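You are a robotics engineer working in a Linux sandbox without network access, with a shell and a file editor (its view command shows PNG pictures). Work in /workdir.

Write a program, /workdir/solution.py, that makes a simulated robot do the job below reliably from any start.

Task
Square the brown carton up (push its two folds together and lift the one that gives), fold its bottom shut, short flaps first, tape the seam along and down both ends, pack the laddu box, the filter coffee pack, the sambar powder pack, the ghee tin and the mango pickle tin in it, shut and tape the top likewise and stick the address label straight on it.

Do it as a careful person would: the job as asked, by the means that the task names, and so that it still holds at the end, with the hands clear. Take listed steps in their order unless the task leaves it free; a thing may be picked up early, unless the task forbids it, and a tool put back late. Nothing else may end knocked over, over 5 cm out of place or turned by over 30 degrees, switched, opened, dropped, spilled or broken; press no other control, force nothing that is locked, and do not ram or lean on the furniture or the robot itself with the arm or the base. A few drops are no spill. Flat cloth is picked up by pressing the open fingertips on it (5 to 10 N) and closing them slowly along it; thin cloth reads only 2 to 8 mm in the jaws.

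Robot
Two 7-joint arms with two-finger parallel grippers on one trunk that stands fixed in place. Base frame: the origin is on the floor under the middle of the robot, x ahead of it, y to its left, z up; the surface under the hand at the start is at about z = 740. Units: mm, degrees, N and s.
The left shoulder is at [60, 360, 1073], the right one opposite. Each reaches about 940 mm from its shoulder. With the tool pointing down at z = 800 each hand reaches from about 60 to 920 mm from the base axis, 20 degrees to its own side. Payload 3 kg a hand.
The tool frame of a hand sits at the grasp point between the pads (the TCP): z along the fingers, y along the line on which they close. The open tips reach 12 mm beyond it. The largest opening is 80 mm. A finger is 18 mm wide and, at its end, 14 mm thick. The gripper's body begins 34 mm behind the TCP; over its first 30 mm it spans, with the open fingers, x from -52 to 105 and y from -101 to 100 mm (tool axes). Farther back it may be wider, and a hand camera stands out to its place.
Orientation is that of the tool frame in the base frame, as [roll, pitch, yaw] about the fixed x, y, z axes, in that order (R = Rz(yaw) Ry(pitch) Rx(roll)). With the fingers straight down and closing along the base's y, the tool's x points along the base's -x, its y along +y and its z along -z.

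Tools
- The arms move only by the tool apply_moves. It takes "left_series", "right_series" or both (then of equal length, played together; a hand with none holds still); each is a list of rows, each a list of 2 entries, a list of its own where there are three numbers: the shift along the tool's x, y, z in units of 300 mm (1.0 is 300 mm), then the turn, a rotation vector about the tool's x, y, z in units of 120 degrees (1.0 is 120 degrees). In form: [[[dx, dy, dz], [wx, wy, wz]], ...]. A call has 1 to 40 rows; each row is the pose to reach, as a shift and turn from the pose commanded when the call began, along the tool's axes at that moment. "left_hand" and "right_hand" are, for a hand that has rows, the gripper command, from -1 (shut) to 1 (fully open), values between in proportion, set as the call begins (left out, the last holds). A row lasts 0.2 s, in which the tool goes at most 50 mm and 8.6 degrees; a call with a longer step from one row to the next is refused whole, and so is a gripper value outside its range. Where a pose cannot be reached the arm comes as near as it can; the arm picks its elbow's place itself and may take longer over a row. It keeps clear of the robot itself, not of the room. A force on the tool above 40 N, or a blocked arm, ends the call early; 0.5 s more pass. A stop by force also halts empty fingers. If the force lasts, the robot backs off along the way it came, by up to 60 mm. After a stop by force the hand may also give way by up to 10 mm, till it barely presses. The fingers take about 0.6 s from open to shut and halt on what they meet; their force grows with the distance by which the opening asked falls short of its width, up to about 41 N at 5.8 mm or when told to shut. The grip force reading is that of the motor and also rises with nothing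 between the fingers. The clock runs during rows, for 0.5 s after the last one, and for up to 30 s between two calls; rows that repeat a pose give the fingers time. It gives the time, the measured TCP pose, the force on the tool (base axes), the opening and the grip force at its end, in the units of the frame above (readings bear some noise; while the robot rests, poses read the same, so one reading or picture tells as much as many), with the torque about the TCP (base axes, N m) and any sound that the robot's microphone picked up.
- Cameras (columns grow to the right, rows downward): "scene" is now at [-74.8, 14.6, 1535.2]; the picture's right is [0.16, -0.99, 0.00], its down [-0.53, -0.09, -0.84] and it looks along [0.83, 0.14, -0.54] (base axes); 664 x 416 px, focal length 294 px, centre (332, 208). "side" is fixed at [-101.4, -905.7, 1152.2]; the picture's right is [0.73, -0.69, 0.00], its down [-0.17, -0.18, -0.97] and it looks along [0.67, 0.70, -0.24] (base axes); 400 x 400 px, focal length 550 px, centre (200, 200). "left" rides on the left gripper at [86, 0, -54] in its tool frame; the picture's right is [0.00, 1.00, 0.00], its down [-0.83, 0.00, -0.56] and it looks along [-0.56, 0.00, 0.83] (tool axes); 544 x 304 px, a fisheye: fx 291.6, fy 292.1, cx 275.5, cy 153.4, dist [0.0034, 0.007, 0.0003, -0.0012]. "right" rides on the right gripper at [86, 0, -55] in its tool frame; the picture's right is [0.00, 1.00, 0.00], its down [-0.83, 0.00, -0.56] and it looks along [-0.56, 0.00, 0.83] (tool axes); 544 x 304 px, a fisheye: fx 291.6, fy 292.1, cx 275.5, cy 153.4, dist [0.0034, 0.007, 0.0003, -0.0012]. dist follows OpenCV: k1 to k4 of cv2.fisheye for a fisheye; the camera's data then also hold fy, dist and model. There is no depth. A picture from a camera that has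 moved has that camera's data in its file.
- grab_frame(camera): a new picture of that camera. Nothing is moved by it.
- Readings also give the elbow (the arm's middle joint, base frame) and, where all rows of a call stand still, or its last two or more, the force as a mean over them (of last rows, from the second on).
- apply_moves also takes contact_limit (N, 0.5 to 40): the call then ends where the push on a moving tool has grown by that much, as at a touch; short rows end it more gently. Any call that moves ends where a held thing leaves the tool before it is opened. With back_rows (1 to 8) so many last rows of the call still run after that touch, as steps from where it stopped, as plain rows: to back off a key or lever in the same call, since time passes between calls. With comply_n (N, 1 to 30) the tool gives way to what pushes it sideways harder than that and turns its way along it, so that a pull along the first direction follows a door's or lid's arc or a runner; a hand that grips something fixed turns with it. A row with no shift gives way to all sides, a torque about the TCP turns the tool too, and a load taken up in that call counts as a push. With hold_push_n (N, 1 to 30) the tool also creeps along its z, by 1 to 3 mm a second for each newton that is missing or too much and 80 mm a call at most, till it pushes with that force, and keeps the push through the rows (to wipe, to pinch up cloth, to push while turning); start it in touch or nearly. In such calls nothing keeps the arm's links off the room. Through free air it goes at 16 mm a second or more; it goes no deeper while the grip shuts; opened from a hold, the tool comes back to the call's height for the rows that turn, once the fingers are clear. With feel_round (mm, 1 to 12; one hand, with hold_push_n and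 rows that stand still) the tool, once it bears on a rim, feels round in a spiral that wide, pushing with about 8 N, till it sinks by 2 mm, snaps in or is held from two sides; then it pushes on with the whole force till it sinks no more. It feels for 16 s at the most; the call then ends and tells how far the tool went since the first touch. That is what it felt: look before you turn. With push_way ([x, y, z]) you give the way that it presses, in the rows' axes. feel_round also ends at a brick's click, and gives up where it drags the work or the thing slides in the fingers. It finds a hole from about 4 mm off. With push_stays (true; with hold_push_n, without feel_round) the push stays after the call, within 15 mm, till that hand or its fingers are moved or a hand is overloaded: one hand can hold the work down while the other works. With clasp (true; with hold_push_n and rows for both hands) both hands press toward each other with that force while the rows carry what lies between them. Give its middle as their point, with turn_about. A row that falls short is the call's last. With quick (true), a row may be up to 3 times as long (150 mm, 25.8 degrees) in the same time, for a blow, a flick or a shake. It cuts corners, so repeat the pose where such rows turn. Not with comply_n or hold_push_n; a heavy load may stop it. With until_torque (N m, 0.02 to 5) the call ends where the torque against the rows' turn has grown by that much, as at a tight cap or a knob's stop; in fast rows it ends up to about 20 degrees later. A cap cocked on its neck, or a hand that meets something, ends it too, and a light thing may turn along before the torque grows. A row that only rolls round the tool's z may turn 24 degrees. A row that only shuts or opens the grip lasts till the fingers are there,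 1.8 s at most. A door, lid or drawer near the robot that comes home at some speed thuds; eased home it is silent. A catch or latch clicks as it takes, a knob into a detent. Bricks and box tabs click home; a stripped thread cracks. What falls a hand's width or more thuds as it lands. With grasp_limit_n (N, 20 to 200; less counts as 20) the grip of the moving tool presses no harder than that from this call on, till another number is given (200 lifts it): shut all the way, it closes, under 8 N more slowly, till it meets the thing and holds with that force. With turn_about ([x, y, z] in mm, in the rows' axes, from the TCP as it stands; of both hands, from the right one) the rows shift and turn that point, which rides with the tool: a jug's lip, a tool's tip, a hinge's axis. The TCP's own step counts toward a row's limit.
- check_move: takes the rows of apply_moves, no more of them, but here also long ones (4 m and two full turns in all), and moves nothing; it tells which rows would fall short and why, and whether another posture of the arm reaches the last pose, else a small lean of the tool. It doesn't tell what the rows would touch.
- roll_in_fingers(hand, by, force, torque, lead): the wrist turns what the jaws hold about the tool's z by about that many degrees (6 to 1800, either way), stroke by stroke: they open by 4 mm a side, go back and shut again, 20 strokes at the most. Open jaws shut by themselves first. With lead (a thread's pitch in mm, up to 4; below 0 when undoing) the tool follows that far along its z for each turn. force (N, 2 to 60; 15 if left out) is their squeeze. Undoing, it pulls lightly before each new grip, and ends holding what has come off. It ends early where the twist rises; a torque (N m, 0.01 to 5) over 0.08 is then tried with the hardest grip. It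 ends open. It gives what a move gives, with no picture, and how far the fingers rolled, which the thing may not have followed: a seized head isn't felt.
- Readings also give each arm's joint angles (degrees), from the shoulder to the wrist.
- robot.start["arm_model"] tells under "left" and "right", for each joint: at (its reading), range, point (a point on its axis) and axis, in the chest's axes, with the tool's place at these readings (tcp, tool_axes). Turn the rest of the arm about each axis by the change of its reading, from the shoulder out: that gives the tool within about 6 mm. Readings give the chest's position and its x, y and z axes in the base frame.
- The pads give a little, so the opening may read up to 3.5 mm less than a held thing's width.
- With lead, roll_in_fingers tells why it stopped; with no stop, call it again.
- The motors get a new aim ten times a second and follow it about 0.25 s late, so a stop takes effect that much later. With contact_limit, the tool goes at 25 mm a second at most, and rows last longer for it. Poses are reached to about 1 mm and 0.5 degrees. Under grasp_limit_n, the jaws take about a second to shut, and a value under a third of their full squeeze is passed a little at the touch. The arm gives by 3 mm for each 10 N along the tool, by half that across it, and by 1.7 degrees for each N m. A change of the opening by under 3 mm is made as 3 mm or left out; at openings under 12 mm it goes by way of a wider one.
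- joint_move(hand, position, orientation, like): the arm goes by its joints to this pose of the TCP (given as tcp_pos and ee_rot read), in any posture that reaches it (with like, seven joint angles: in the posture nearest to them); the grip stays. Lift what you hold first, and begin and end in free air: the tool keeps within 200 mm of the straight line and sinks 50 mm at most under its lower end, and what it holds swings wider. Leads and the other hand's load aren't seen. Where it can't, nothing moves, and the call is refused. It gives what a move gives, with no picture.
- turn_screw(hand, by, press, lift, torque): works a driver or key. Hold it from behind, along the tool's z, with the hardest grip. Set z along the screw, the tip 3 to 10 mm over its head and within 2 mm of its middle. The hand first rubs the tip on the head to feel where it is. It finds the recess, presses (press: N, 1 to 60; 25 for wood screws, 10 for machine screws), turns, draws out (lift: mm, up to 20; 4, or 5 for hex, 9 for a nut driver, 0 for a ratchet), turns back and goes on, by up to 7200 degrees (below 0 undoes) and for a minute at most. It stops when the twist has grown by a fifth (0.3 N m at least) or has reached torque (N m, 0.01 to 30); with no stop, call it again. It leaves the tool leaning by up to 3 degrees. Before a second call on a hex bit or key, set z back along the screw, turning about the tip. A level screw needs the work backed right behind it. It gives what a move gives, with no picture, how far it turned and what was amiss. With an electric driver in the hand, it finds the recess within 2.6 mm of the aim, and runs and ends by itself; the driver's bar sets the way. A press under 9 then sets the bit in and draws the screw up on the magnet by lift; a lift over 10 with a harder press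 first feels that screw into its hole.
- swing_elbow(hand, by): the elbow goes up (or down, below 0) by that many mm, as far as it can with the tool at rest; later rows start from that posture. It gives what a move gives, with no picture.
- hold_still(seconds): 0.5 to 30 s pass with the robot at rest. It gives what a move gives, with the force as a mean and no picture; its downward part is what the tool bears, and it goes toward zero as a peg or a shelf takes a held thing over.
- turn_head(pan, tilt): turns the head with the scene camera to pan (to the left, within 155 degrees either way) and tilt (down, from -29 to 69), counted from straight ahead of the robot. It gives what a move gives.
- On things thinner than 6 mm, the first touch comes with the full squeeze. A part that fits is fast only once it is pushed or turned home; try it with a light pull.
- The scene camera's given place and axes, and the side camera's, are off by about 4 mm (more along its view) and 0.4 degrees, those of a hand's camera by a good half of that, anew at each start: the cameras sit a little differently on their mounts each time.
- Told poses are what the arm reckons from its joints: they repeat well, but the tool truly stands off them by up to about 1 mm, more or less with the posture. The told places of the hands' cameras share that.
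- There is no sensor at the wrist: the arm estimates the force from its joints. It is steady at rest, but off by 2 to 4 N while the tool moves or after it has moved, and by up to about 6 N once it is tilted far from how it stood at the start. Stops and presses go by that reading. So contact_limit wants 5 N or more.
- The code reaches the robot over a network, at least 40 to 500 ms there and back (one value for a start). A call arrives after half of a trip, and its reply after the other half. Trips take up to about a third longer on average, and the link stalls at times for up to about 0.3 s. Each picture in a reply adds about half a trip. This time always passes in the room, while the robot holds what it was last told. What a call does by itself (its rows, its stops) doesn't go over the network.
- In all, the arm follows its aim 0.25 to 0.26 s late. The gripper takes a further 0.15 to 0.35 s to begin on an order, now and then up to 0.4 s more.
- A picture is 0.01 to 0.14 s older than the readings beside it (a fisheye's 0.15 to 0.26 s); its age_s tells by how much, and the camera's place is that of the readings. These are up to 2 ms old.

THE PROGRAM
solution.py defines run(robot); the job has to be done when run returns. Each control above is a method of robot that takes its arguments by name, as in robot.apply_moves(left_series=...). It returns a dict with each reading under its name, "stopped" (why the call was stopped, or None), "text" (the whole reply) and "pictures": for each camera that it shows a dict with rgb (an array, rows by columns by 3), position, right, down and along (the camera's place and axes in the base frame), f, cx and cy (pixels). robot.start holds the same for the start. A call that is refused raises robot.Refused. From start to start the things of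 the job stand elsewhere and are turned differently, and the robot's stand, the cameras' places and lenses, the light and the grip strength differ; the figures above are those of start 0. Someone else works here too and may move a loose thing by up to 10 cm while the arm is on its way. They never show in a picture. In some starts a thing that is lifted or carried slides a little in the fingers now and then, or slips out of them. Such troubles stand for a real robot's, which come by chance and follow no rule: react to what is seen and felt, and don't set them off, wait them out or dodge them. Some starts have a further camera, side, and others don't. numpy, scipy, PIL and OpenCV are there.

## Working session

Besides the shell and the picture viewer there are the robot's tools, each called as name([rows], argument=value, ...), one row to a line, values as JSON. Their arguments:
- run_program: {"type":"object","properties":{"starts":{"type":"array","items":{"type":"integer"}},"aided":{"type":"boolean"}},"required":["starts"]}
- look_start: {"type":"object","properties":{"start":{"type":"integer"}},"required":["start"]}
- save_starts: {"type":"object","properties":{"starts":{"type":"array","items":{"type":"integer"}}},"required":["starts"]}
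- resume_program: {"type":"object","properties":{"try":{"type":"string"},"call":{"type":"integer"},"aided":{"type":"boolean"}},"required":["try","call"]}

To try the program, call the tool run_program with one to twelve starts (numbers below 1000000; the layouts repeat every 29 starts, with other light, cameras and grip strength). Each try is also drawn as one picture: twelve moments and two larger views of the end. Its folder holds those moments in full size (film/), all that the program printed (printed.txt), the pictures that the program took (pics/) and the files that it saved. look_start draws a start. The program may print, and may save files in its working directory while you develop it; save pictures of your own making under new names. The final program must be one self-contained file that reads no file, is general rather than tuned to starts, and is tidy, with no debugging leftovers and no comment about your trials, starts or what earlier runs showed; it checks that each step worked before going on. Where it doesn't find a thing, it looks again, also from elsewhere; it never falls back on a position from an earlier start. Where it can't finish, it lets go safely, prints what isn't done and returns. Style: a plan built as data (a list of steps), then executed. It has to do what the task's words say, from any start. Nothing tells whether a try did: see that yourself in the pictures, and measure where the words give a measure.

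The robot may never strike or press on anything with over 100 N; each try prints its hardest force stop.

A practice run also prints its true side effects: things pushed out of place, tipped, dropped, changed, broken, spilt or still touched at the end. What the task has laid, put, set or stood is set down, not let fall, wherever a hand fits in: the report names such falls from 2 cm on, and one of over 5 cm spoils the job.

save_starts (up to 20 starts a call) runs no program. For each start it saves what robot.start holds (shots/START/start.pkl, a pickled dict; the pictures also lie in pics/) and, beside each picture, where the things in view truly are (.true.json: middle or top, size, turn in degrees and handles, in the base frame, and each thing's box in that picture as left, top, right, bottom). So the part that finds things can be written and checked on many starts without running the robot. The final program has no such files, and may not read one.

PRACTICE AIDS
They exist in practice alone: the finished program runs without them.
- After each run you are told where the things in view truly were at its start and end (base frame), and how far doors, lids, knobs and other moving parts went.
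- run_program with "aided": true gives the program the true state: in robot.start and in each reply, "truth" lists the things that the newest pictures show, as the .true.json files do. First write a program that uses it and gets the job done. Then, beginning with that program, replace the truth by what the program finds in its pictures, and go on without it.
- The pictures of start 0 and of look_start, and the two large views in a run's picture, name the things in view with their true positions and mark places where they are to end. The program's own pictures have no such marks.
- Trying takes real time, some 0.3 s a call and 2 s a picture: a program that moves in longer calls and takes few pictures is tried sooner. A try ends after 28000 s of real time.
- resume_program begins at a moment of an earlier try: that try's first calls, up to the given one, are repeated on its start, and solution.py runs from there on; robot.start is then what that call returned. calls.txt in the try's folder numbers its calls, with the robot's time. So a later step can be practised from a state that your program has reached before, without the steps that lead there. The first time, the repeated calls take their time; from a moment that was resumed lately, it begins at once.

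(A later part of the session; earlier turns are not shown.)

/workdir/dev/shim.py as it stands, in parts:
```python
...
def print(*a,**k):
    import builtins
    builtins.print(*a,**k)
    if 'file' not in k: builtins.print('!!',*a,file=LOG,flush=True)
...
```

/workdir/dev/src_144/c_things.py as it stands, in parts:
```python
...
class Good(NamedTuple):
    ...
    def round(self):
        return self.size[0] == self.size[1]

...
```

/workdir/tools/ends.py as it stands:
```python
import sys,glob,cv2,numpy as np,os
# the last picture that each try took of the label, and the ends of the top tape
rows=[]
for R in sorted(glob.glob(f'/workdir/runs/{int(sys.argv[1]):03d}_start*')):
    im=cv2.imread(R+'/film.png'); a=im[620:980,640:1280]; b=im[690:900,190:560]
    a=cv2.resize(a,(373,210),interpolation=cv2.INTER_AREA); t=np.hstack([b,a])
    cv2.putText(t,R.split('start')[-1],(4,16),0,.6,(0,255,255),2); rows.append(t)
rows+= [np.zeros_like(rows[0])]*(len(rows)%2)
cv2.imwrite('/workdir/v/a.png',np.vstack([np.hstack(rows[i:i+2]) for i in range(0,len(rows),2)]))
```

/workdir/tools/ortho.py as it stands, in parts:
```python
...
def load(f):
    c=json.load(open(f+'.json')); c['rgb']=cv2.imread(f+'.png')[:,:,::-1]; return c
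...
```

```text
truly, parts that move: brown carton right bottom flap turns from 90 (shut) to 0 (open) degrees: -0 at the start, -0.1 to 136.6 on the way, 89.7 at the end; brown carton back wall turns from 90 (shut) to 0 (open) degrees: 178 at the start, 45 to 178 on the way, 90.5 at the end; brown carton back bottom flap turns from 90 (shut) to 0 (open) degrees: 0 at the start, 0 to 90.3 on the way, 90 at the end; brown carton back top flap turns from 90 (shut) to 0 (open) degrees: 0 at the start, -100.1 to 90.3 on the way, 90.2 at the end; brown carton front bottom flap turns from 90 (shut) to 0 (open) degrees: 0 at the start, 0 to 90.3 on the way, 90 at the end; brown carton left wall turns from 90 (shut) to 0 (open) degrees: 2 at the start, 2 to 135 on the way, 89.5 at the end; brown carton front top flap turns from 90 (shut) to 0 (open) degrees: 0 at the start, -101 to 90.3 on the way, 90.2 at the end; brown carton left bottom flap turns from 90 (shut) to 0 (open) degrees: 0 at the start, 0 to 139.5 on the way, 89.7 at the end
Trouble in 'pack the laddu box': the arm stopped: stopped in row 5 (left hand): the held thing left the tool; the commanded pose is now the measured one
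The carton is packed, taped and labelled.

start 2063: the program ran to its end; ended at 1610 s after 623 calls; force stops 1, the hardest at 40 N; side effects: none; picture: runs/145_start2063/film.png
truly, at the start (base frame, mm): brown carton middle [671.0, -129.0, 742.0], turned -88.0 degrees; laddu box middle [702.0, 211.0, 757.0], turned -15.0 degrees; brown carton inside top [627.0, -130.0, 818.0], turned -88.0 degrees; filter coffee pack middle [702.0, 62.0, 758.0], turned 18.0 degrees; sambar powder pack middle [828.0, 226.0, 755.0], turned -6.0 degrees; ghee tin middle [804.0, 50.0, 760.0], turned -96.0 degrees; mango pickle tin middle [881.0, 113.0, 760.0], turned -80.0 degrees; address label middle [963.0, -311.0, 815.0], turned -118.0 degrees; brown carton back bottom flap middle [587.0, -281.0, 751.0], turned to 0.0 degrees (shut 90.0, open 0.0); brown carton back wall middle [676.0, -278.0, 751.0], turned to 178.0 degrees (shut 90.0, open 0.0); brown carton front bottom flap middle [582.0, -132.0, 742.0], turned to 0.0 degrees (shut 90.0, open 0.0); brown carton left bottom flap middle [585.0, -96.0, 748.0], turned to 0.0 degrees (shut 90.0, open 0.0); brown carton left wall middle [670.0, -94.0, 748.0], turned to 2.0 degrees (shut 90.0, open 0.0); brown carton back top flap middle [765.0, -275.0, 751.0], turned to 0.0 degrees (shut 90.0, open 0.0); brown carton front top flap middle [760.0, -126.0, 742.0], turned to 0.0 degrees (shut 90.0, open 0.0); brown carton left top flap middle [755.0, -91.0, 748.0], turned to 0.0 degrees (shut 90.0, open 0.0)
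truly, at the end (base frame, mm): brown carton middle [764.0, 68.0, 792.0], turned -94.0 degrees; laddu box middle [693.0, 27.0, 765.0], turned -3.0 degrees; brown carton inside top [688.0, 74.0, 748.0], turned -94.0 degrees; filter coffee pack middle [697.0, 112.0, 765.0], turned -3.0 degrees; sambar powder pack middle [699.0, 110.0, 798.0], turned -4.0 degrees; ghee tin middle [663.0, 33.0, 802.0], turned -83.0 degrees; mango pickle tin middle [721.0, 30.0, 802.0], turned -71.0 degrees; address label middle [654.0, 68.0, 845.0], turned -4.0 degrees; brown carton back top flap middle [649.0, 73.0, 843.0], turned to 90.2 degrees (shut 90.0, open 0.0); brown carton left top flap middle [694.0, 146.0, 839.0], turned to 89.9 degrees (shut 90.0, open 0.0); brown carton front top flap middle [726.0, 71.0, 843.0], turned to 90.2 degrees (shut 90.0, open 0.0); brown carton right top flap middle [681.0, -1.0, 839.0], turned to 89.9 degrees (shut 90.0, open 0.0); brown carton back wall middle [611.0, 76.0, 792.0], turned to 91.6 degrees (shut 90.0, open 0.0); brown carton left wall middle [696.0, 184.0, 792.0], turned to 88.4 degrees (shut 90.0, open 0.0); brown carton right wall middle [679.0, -39.0, 792.0], turned to 88.4 degrees (shut 90.0, open 0.0); brown carton back bottom flap middle [649.0, 73.0, 742.0], turned to 90.0 degrees (shut 90.0, open 0.0)
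truly, parts that move: brown carton back bottom flap turns from 90 (shut) to 0 (open) degrees: 0 at the start, 0 to 90.3 on the way, 90 at the end; brown carton back wall turns from 90 (shut) to 0 (open) degrees: 178 at the start, 45 to 178 on the way, 91.6 at the end; brown carton front bottom flap turns from 90 (shut) to 0 (open) degrees: 0 at the start, 0 to 90.3 on the way, 90 at the end; brown carton left bottom flap turns from 90 (shut) to 0 (open) degrees: 0 at the start, 0 to 137.7 on the way, 89.7 at the end; brown carton left wall turns from 90 (shut) to 0 (open) degrees: 2 at the start, 2 to 135 on the way, 88.4 at the end; brown carton back top flap turns from 90 (shut) to 0 (open) degrees: 0 at the start, -100.7 to 90.3 on the way, 90.2 at the end; brown carton front top flap turns from 90 (shut) to 0 (open) degrees: 0 at the start, -101 to 90.3 on the way, 90.2 at the end; brown carton left top flap turns from 90 (shut) to 0 (open) degrees: 0 at the start, -103.3 to 101.8 on the way, 89.9 at the end
Trouble in 'pack the filter coffee pack': the arm stopped: stopped in row 5 (left hand): the held thing left the tool; the commanded pose is now the measured one
Trouble in 'tape the top': the arm stopped: stopped in row 4 (right hand): the force on the tool passed its limit at 40 N (the readings are from after the stop); the commanded pose is now the measured one
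Trouble in 'tape the top': the arm stopped: stopped in row 11 (right hand): the held thing left the tool; the commanded pose is now the measured one
Trouble in 'tape the top': the arm stopped: stopped in row 29 (right hand): the held thing left the tool; the commanded pose is now the measured one
The carton is packed, taped and labelled.

start 2064: the program ran to its end; ended at 1037 s after 420 calls; force stops 0; side effects: none; picture: runs/145_start2064/film.png
truly, at the start (base frame, mm): brown carton middle [678.0, -94.0, 742.0], turned -96.0 degrees; laddu box middle [629.0, 221.0, 757.0], turned -1.0 degrees; brown carton inside top [634.0, -90.0, 818.0], turned -96.0 degrees; filter coffee pack middle [651.0, 107.0, 758.0], turned 5.0 degrees; sambar powder pack middle [868.0, 180.0, 755.0], turned 28.0 degrees; ghee tin middle [756.0, 130.0, 760.0], turned -103.0 degrees; mango pickle tin middle [889.0, 64.0, 760.0], turned -63.0 degrees; address label middle [914.0, -191.0, 815.0], turned -107.0 degrees; brown carton back bottom flap middle [574.0, -234.0, 751.0], turned to 0.0 degrees (shut 90.0, open 0.0); brown carton back wall middle [663.0, -243.0, 751.0], turned to 178.0 degrees (shut 90.0, open 0.0); brown carton back top flap middle [751.0, -252.0, 751.0], turned to 0.0 degrees (shut 90.0, open 0.0); brown carton front bottom flap middle [590.0, -85.0, 742.0], turned to 0.0 degrees (shut 90.0, open 0.0); red tape gun middle [773.0, -468.0, 769.0], turned -7.0 degrees; brown carton left bottom flap middle [597.0, -51.0, 748.0], turned to 0.0 degrees (shut 90.0, open 0.0); brown carton left wall middle [681.0, -59.0, 748.0], turned to 2.0 degrees (shut 90.0, open 0.0); brown carton front top flap middle [766.0, -103.0, 742.0], turned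 to 0.0 degrees (shut 90.0, open 0.0)
truly, at the end (base frame, mm): brown carton middle [767.0, 79.0, 792.0], turned -94.0 degrees; laddu box middle [699.0, 34.0, 765.0], turned -3.0 degrees; filter coffee pack middle [702.0, 116.0, 765.0], turned -3.0 degrees; sambar powder pack middle [703.0, 109.0, 797.0], turned -3.0 degrees; ghee tin middle [670.0, 39.0, 802.0], turned -91.0 degrees; mango pickle tin middle [726.0, 39.0, 802.0], turned -51.0 degrees; address label middle [657.0, 79.0, 845.0], turned -3.0 degrees; brown carton back top flap middle [651.0, 83.0, 843.0], turned to 90.2 degrees (shut 90.0, open 0.0); brown carton left top flap middle [695.0, 156.0, 839.0], turned to 89.9 degrees (shut 90.0, open 0.0); brown carton front top flap middle [729.0, 81.0, 843.0], turned to 90.2 degrees (shut 90.0, open 0.0); brown carton right top flap middle [684.0, 9.0, 839.0], turned to 89.9 degrees (shut 90.0, open 0.0); brown carton back wall middle [613.0, 86.0, 792.0], turned to 91.1 degrees (shut 90.0, open 0.0); brown carton left wall middle [697.0, 194.0, 792.0], turned to 88.9 degrees (shut 90.0, open 0.0); brown carton right wall middle [682.0, -29.0, 792.0], turned to 88.9 degrees (shut 90.0, open 0.0); brown carton back bottom flap middle [651.0, 83.0, 742.0], turned to 90.0 degrees (shut 90.0, open 0.0); brown carton left bottom flap middle [695.0, 156.0, 745.0], turned to 89.7 degrees (shut 90.0, open 0.0)
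truly, parts that move: brown carton back bottom flap turns from 90 (shut) to 0 (open) degrees: 0 at the start, -0.4 to 90.3 on the way, 90 at the end; brown carton back wall turns from 90 (shut) to 0 (open) degrees: 178 at the start, 45 to 178 on the way, 91.1 at the end; brown carton back top flap turns from 90 (shut) to 0 (open) degrees: 0 at the start, -101 to 90.3 on the way, 90.2 at the end; brown carton front bottom flap turns from 90 (shut) to 0 (open) degrees: 0 at the start, 0 to 90.3 on the way, 90 at the end; brown carton left bottom flap turns from 90 (shut) to 0 (open) degrees: 0 at the start, 0 to 142.2 on the way, 89.7 at the end; brown carton left wall turns from 90 (shut) to 0 (open) degrees: 2 at the start, 2 to 135 on the way, 88.9 at the end; brown carton front top flap turns from 90 (shut) to 0 (open) degrees: 0 at the start, -101.3 to 90.3 on the way, 90.2 at the end; brown carton left top flap turns from 90 (shut) to 0 (open) degrees: 0 at the start, -103.9 to 103.4 on the way, 89.9 at the end
The carton is packed, taped and labelled.

start 2065: the program ran to its end; ended at 1421 s after 563 calls; force stops 0; side effects: none; picture: runs/145_start2065/film.png
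truly, at the start (base frame, mm): brown carton middle [699.0, -58.0, 742.0], turned -105.0 degrees; laddu box middle [612.0, 271.0, 757.0], turned 4.0 degrees; brown carton inside top [656.0, -46.0, 818.0], turned -105.0 degrees; filter coffee pack middle [630.0, 131.0, 758.0], turned 6.0 degrees; sambar powder pack middle [757.0, 293.0, 755.0], turned -29.0 degrees; ghee tin middle [782.0, 161.0, 760.0], turned -59.0 degrees; mango pickle tin middle [879.0, 143.0, 760.0], turned -126.0 degrees; address label middle [959.0, -299.0, 815.0], turned -104.0 degrees; brown carton back bottom flap middle [574.0, -179.0, 751.0], turned to 0.0 degrees (shut 90.0, open 0.0); brown carton right bottom flap middle [568.0, -214.0, 744.0], turned to -0.0 degrees (shut 90.0, open 0.0); brown carton back wall middle [659.0, -203.0, 751.0], turned to 178.0 degrees (shut 90.0, open 0.0); brown carton right wall middle [650.0, -237.0, 744.0], turned to 2.0 degrees (shut 90.0, open 0.0); brown carton back top flap middle [745.0, -226.0, 751.0], turned to 0.0 degrees (shut 90.0, open 0.0); brown carton right top flap middle [732.0, -259.0, 744.0], turned to -0.0 degrees (shut 90.0, open 0.0); brown carton front bottom flap middle [613.0, -34.0, 742.0], turned to 0.0 degrees (shut 90.0, open 0.0); brown carton left bottom flap middle [627.0, -2.0, 748.0], turned to 0.0 degrees (shut 90.0, open 0.0)
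truly, at the end (base frame, mm): brown carton middle [755.0, -32.0, 792.0], turned -92.0 degrees; laddu box middle [684.0, -74.0, 765.0], turned -1.0 degrees; brown carton inside top [678.0, -30.0, 748.0], turned -92.0 degrees; filter coffee pack middle [687.0, 9.0, 765.0], turned -2.0 degrees; sambar powder pack middle [685.0, 8.0, 798.0], turned -2.0 degrees; ghee tin middle [653.0, -71.0, 802.0], turned -49.0 degrees; mango pickle tin middle [711.0, -72.0, 802.0], turned -117.0 degrees; address label middle [642.0, -34.0, 845.0], turned -3.0 degrees; brown carton left top flap middle [681.0, 44.0, 839.0], turned to 89.9 degrees (shut 90.0, open 0.0); brown carton back top flap middle [640.0, -28.0, 843.0], turned to 90.2 degrees (shut 90.0, open 0.0); brown carton front top flap middle [717.0, -31.0, 843.0], turned to 90.2 degrees (shut 90.0, open 0.0); brown carton left wall middle [682.0, 82.0, 792.0], turned to 89.9 degrees (shut 90.0, open 0.0); brown carton back wall middle [602.0, -27.0, 792.0], turned to 90.1 degrees (shut 90.0, open 0.0); brown carton right top flap middle [676.0, -103.0, 839.0], turned to 89.9 degrees (shut 90.0, open 0.0); brown carton right wall middle [675.0, -141.0, 792.0], turned to 89.9 degrees (shut 90.0, open 0.0); brown carton left bottom flap middle [681.0, 44.0, 745.0], turned to 89.7 degrees (shut 90.0, open 0.0)
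truly, parts that move: brown carton back bottom flap turns from 90 (shut) to 0 (open) degrees: 0 at the start, -0.1 to 90.3 on the way, 90 at the end; brown carton right bottom flap turns from 90 (shut) to 0 (open) degrees: -0 at the start, -0.1 to 140.3 on the way, 89.7 at the end; brown carton back wall turns from 90 (shut) to 0 (open) degrees: 178 at the start, 45 to 178 on the way, 90.1 at the end; brown carton right wall turns from 90 (shut) to 0 (open) degrees: 2 at the start, 2 to 135 on the way, 89.9 at the end; brown carton back top flap turns from 90 (shut) to 0 (open) degrees: 0 at the start, -100.9 to 90.3 on the way, 90.2 at the end; brown carton right top flap turns from 90 (shut) to 0 (open) degrees: -0 at the start, -103.5 to 101.6 on the way, 89.9 at the end; brown carton front bottom flap turns from 90 (shut) to 0 (open) degrees: 0 at the start, 0 to 90.3 on the way, 90 at the end; brown carton left bottom flap turns from 90 (shut) to 0 (open) degrees: 0 at the start, 0 to 134.5 on the way, 89.7 at the end
Trouble in 'tape the bottom': the arm stopped: stopped in row 13 (right hand): the held thing left the tool; the commanded pose is now the measured one
Trouble in 'tape the bottom': the arm stopped: stopped in row 16 (right hand): the held thing left the tool; the commanded pose is now the measured one
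Trouble in 'tape the bottom': the arm stopped: stopped in row 24 (right hand): the held thing left the tool; the commanded pose is now the measured one
Trouble in 'tape the top': the tape gun has shifted in the fingers
The carton is packed, taped and labelled.

start 2066: the program ran to its end; ended at 924 s after 404 calls; force stops 0; side effects: none; picture: runs/145_start2066/film.png
truly, at the start (base frame, mm): brown carton middle [690.0, -77.0, 742.0], turned -105.0 degrees; laddu box middle [640.0, 273.0, 757.0], turned 21.0 degrees; brown carton inside top [647.0, -66.0, 818.0], turned -105.0 degrees; filter coffee pack middle [645.0, 107.0, 758.0], turned 4.0 degrees; sambar powder pack middle [819.0, 269.0, 755.0], turned -13.0 degrees; ghee tin middle [747.0, 169.0, 760.0], turned -93.0 degrees; mango pickle tin middle [841.0, 146.0, 760.0], turned -59.0 degrees; address label middle [897.0, -246.0, 815.0], turned -94.0 degrees; brown carton back bottom flap middle [565.0, -199.0, 751.0], turned to 0.0 degrees (shut 90.0, open 0.0); brown carton right bottom flap middle [560.0, -234.0, 744.0], turned to -0.0 degrees (shut 90.0, open 0.0); brown carton back wall middle [651.0, -222.0, 751.0], turned to 178.0 degrees (shut 90.0, open 0.0); brown carton front bottom flap middle [605.0, -54.0, 742.0], turned to 0.0 degrees (shut 90.0, open 0.0); brown carton left bottom flap middle [618.0, -21.0, 748.0], turned to 0.0 degrees (shut 90.0, open 0.0); brown carton left wall middle [700.0, -43.0, 748.0], turned to 2.0 degrees (shut 90.0, open 0.0); brown carton back top flap middle [737.0, -245.0, 751.0], turned to 0.0 degrees (shut 90.0, open 0.0); brown carton front top flap middle [776.0, -101.0, 742.0], turned to 0.0 degrees (shut 90.0, open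 0.0)
truly, at the end (base frame, mm): brown carton middle [760.0, -50.0, 792.0], turned -94.0 degrees; laddu box middle [689.0, -87.0, 764.0], turned -3.0 degrees; brown carton inside top [683.0, -45.0, 748.0], turned -94.0 degrees; filter coffee pack middle [695.0, -3.0, 765.0], turned -4.0 degrees; sambar powder pack middle [692.0, -5.0, 798.0], turned -3.0 degrees; ghee tin middle [655.0, -82.0, 802.0], turned -85.0 degrees; mango pickle tin middle [714.0, -85.0, 802.0], turned -52.0 degrees; address label middle [651.0, -41.0, 845.0], turned -4.0 degrees; brown carton left top flap middle [688.0, 27.0, 839.0], turned to 89.9 degrees (shut 90.0, open 0.0); brown carton back top flap middle [644.0, -45.0, 843.0], turned to 90.2 degrees (shut 90.0, open 0.0); brown carton left wall middle [690.0, 65.0, 792.0], turned to 89.1 degrees (shut 90.0, open 0.0); brown carton front top flap middle [722.0, -48.0, 843.0], turned to 90.2 degrees (shut 90.0, open 0.0); brown carton right top flap middle [678.0, -120.0, 839.0], turned to 89.9 degrees (shut 90.0, open 0.0); brown carton back wall middle [606.0, -42.0, 792.0], turned to 90.9 degrees (shut 90.0, open 0.0); brown carton right wall middle [676.0, -158.0, 792.0], turned to 89.1 degrees (shut 90.0, open 0.0); brown carton left bottom flap middle [688.0, 27.0, 745.0], turned to 89.7 degrees (shut 90.0, open 0.0)
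truly, parts that move: brown carton back bottom flap turns from 90 (shut) to 0 (open) degrees: 0 at the start, 0 to 90.3 on the way, 90 at the end; brown carton right bottom flap turns from 90 (shut) to 0 (open) degrees: -0 at the start, -0.1 to 136.4 on the way, 89.7 at the end; brown carton back wall turns from 90 (shut) to 0 (open) degrees: 178 at the start, 45.2 to 178 on the way, 90.9 at the end; brown carton front bottom flap turns from 90 (shut) to 0 (open) degrees: 0 at the start, 0 to 90.3 on the way, 90 at the end; brown carton left bottom flap turns from 90 (shut) to 0 (open) degrees: 0 at the start, 0 to 139.8 on the way, 89.7 at the end; brown carton left wall turns from 90 (shut) to 0 (open) degrees: 2 at the start, 2 to 134.8 on the way, 89.1 at the end; brown carton back top flap turns from 90 (shut) to 0 (open) degrees: 0 at the start, -101.2 to 90.3 on the way, 90.2 at the end; brown carton front top flap turns from 90 (shut) to 0 (open) degrees: 0 at the start, -102.3 to 90.3 on the way, 90.2 at the end
Trouble in 'pack the sambar powder pack': the sambar powder pack is not square in the jaws
The carton is packed, taped and labelled.
```

```bash
cd /workdir && cp solution.py dev/final_c.py && python3 tools/ends.py 145 && cp v/a.png v/ends.png; cat > tools/tapes.py <<'P'
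import sys,glob,json,cv2,numpy as np
# for each try: the last pair of end-wall views at each rim height, with the seam view before it, and the last picture
rows=[]
for R in sorted(glob.glob(f'/workdir/runs/{int(sys.argv[1]):03d}_start*')):
    fs=[f[:-5] for f in sorted(glob.glob(R+'/pics/*_[lr]*.json'))]; cs=[json.load(open(f+'.json')) for f in fs]
    last={}
    for i in range(2,len(fs)-1):
        a,b=cs[i],cs[i+1]
        if fs[i].endswith('left') and fs[i+1].endswith('right') and abs(a['along'][2]+.56)<.05 and abs(b['along'][2]+.56)<.05 and a['along'][1]<-.7 and b['along'][1]>.7:
            last[a['position'][2]>940]=i
    t=[]
    for k in (True,False):
        i=last[k]; t+=[cv2.imread(fs[j]+'.png')[:,120:424] for j in (i-1,i,i+1)]
    t.append(cv2.imread(fs[-1]+'.png')[:,120:424])
    t=np.hstack([cv2.resize(x,(200,200),interpolation=cv2.INTER_AREA) for x in t]); t=np.clip(t*(105/t.mean()),0,255).astype(np.uint8)
    cv2.putText(t,R.split('start')[-1],(4,16),0,.6,(0,255,255),2); rows.append(t)
cv2.imwrite('/workdir/v/t1.png',np.vstack(rows[:6])); cv2.imwrite('/workdir/v/t2.png',np.vstack(rows[6:]))
P
python3 tools/tapes.py 145
```

```text
Traceback (most recent call last):
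  File "/workdir/tools/tapes.py", line 13, in <module>
    i=last[k]; t+=[cv2.imread(fs[j]+'.png')[:,120:424] for j in (i-1,i,i+1)]
      ~~~~^^^
KeyError: True
```

View /workdir/v/ends.png

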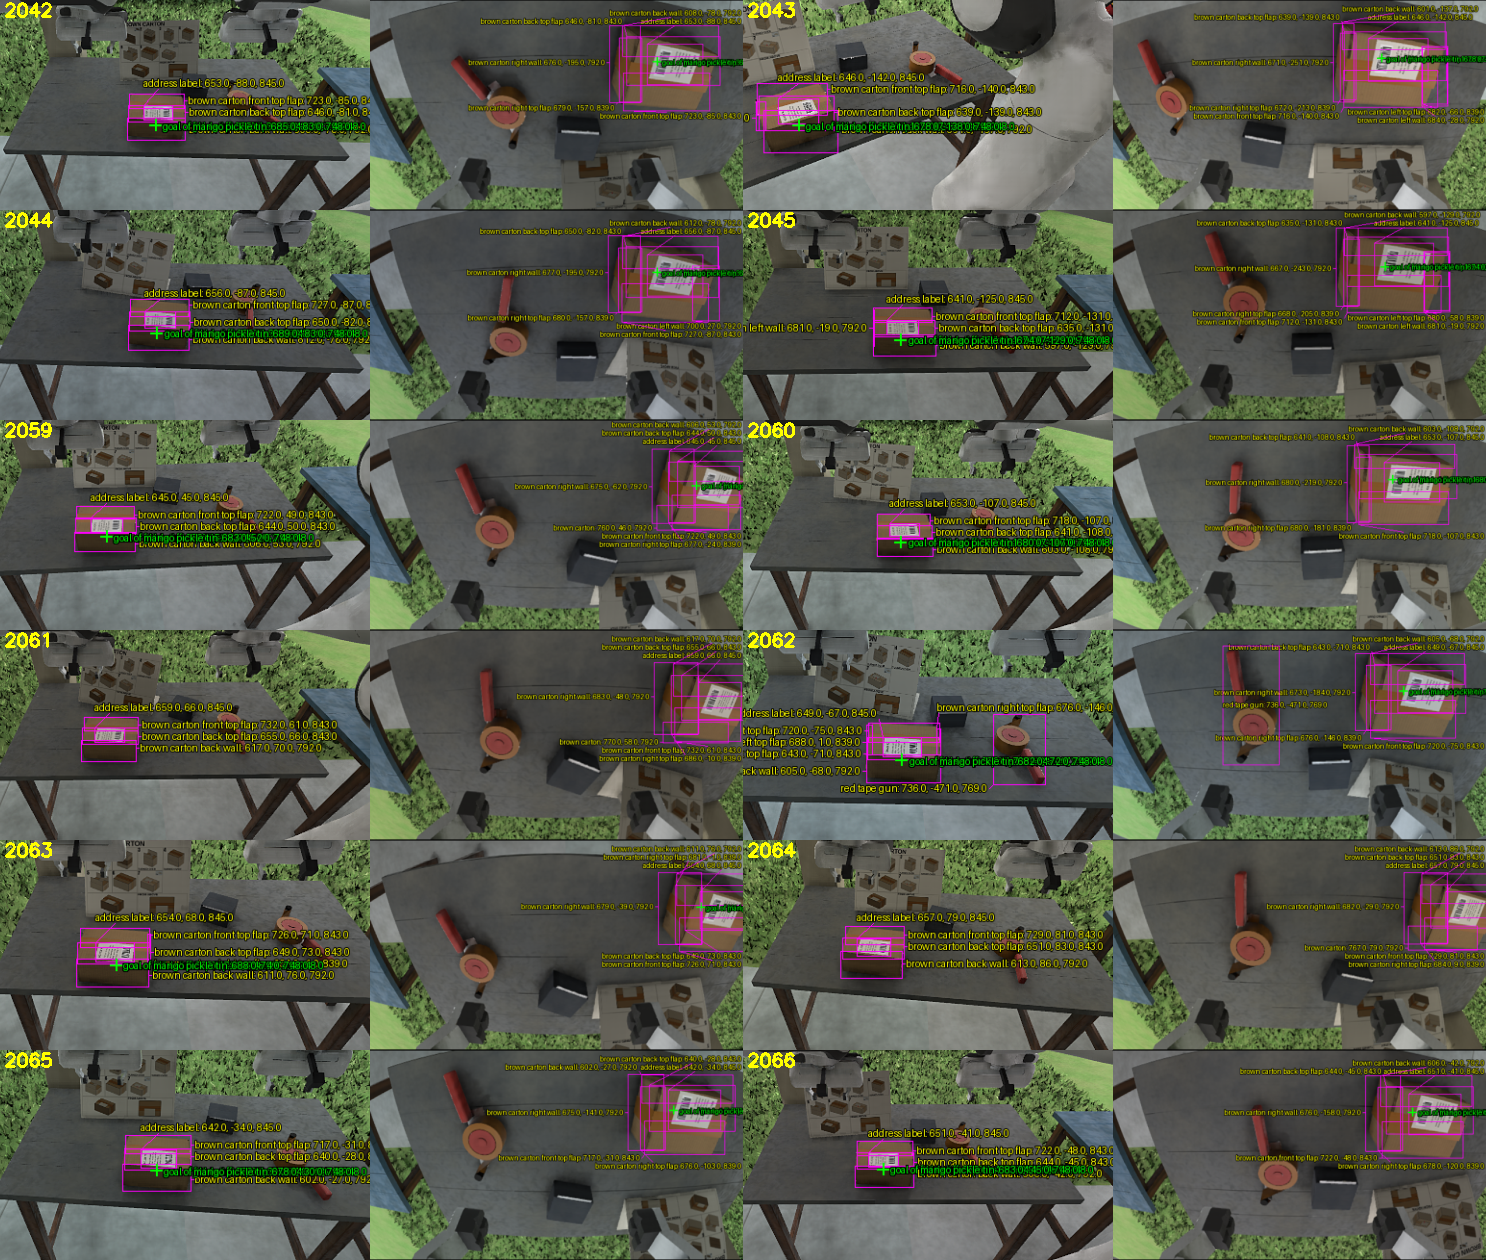

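View /workdir/v/t1.png

```text
The path /workdir/v/t1.png does not exist. Please provide a valid path.
```

View /workdir/v/t2.png

```text
The path /workdir/v/t2.png does not exist. Please provide a valid path.
```

```bash
cd /workdir && python3 - <<'P'
import glob,json,numpy as np
R='runs/145_start2060'
fs=sorted(glob.glob(R+'/pics/*.json')); print(len(fs))
for f in fs[20:]:
    c=json.load(open(f))
    if abs(c['along'][1])>.6: print(f[-15:],np.round(c['position']),np.round(c['along'],2))
print(fs[-3:])
P
```

```text
89
s/159_left.json [673. 104. 980.] [-0.01 -0.87 -0.5 ]
/160_right.json [ 668. -455.  977.] [ 0.01  0.87 -0.5 ]
s/384_left.json [679. 144. 906.] [ 0.01 -0.87 -0.49]
/385_right.json [ 687. -415.  905.] [-0.01  0.87 -0.5 ]
['runs/145_start2060/pics/424_right.json', 'runs/145_start2060/pics/434_left.json', 'runs/145_start2060/pics/435_right.json']
```

```bash
cd /workdir && sed -i 's/+\.56)<\.05/+.5)<.04/g' tools/tapes.py && python3 tools/tapes.py 145
```

```text
(no output)
```

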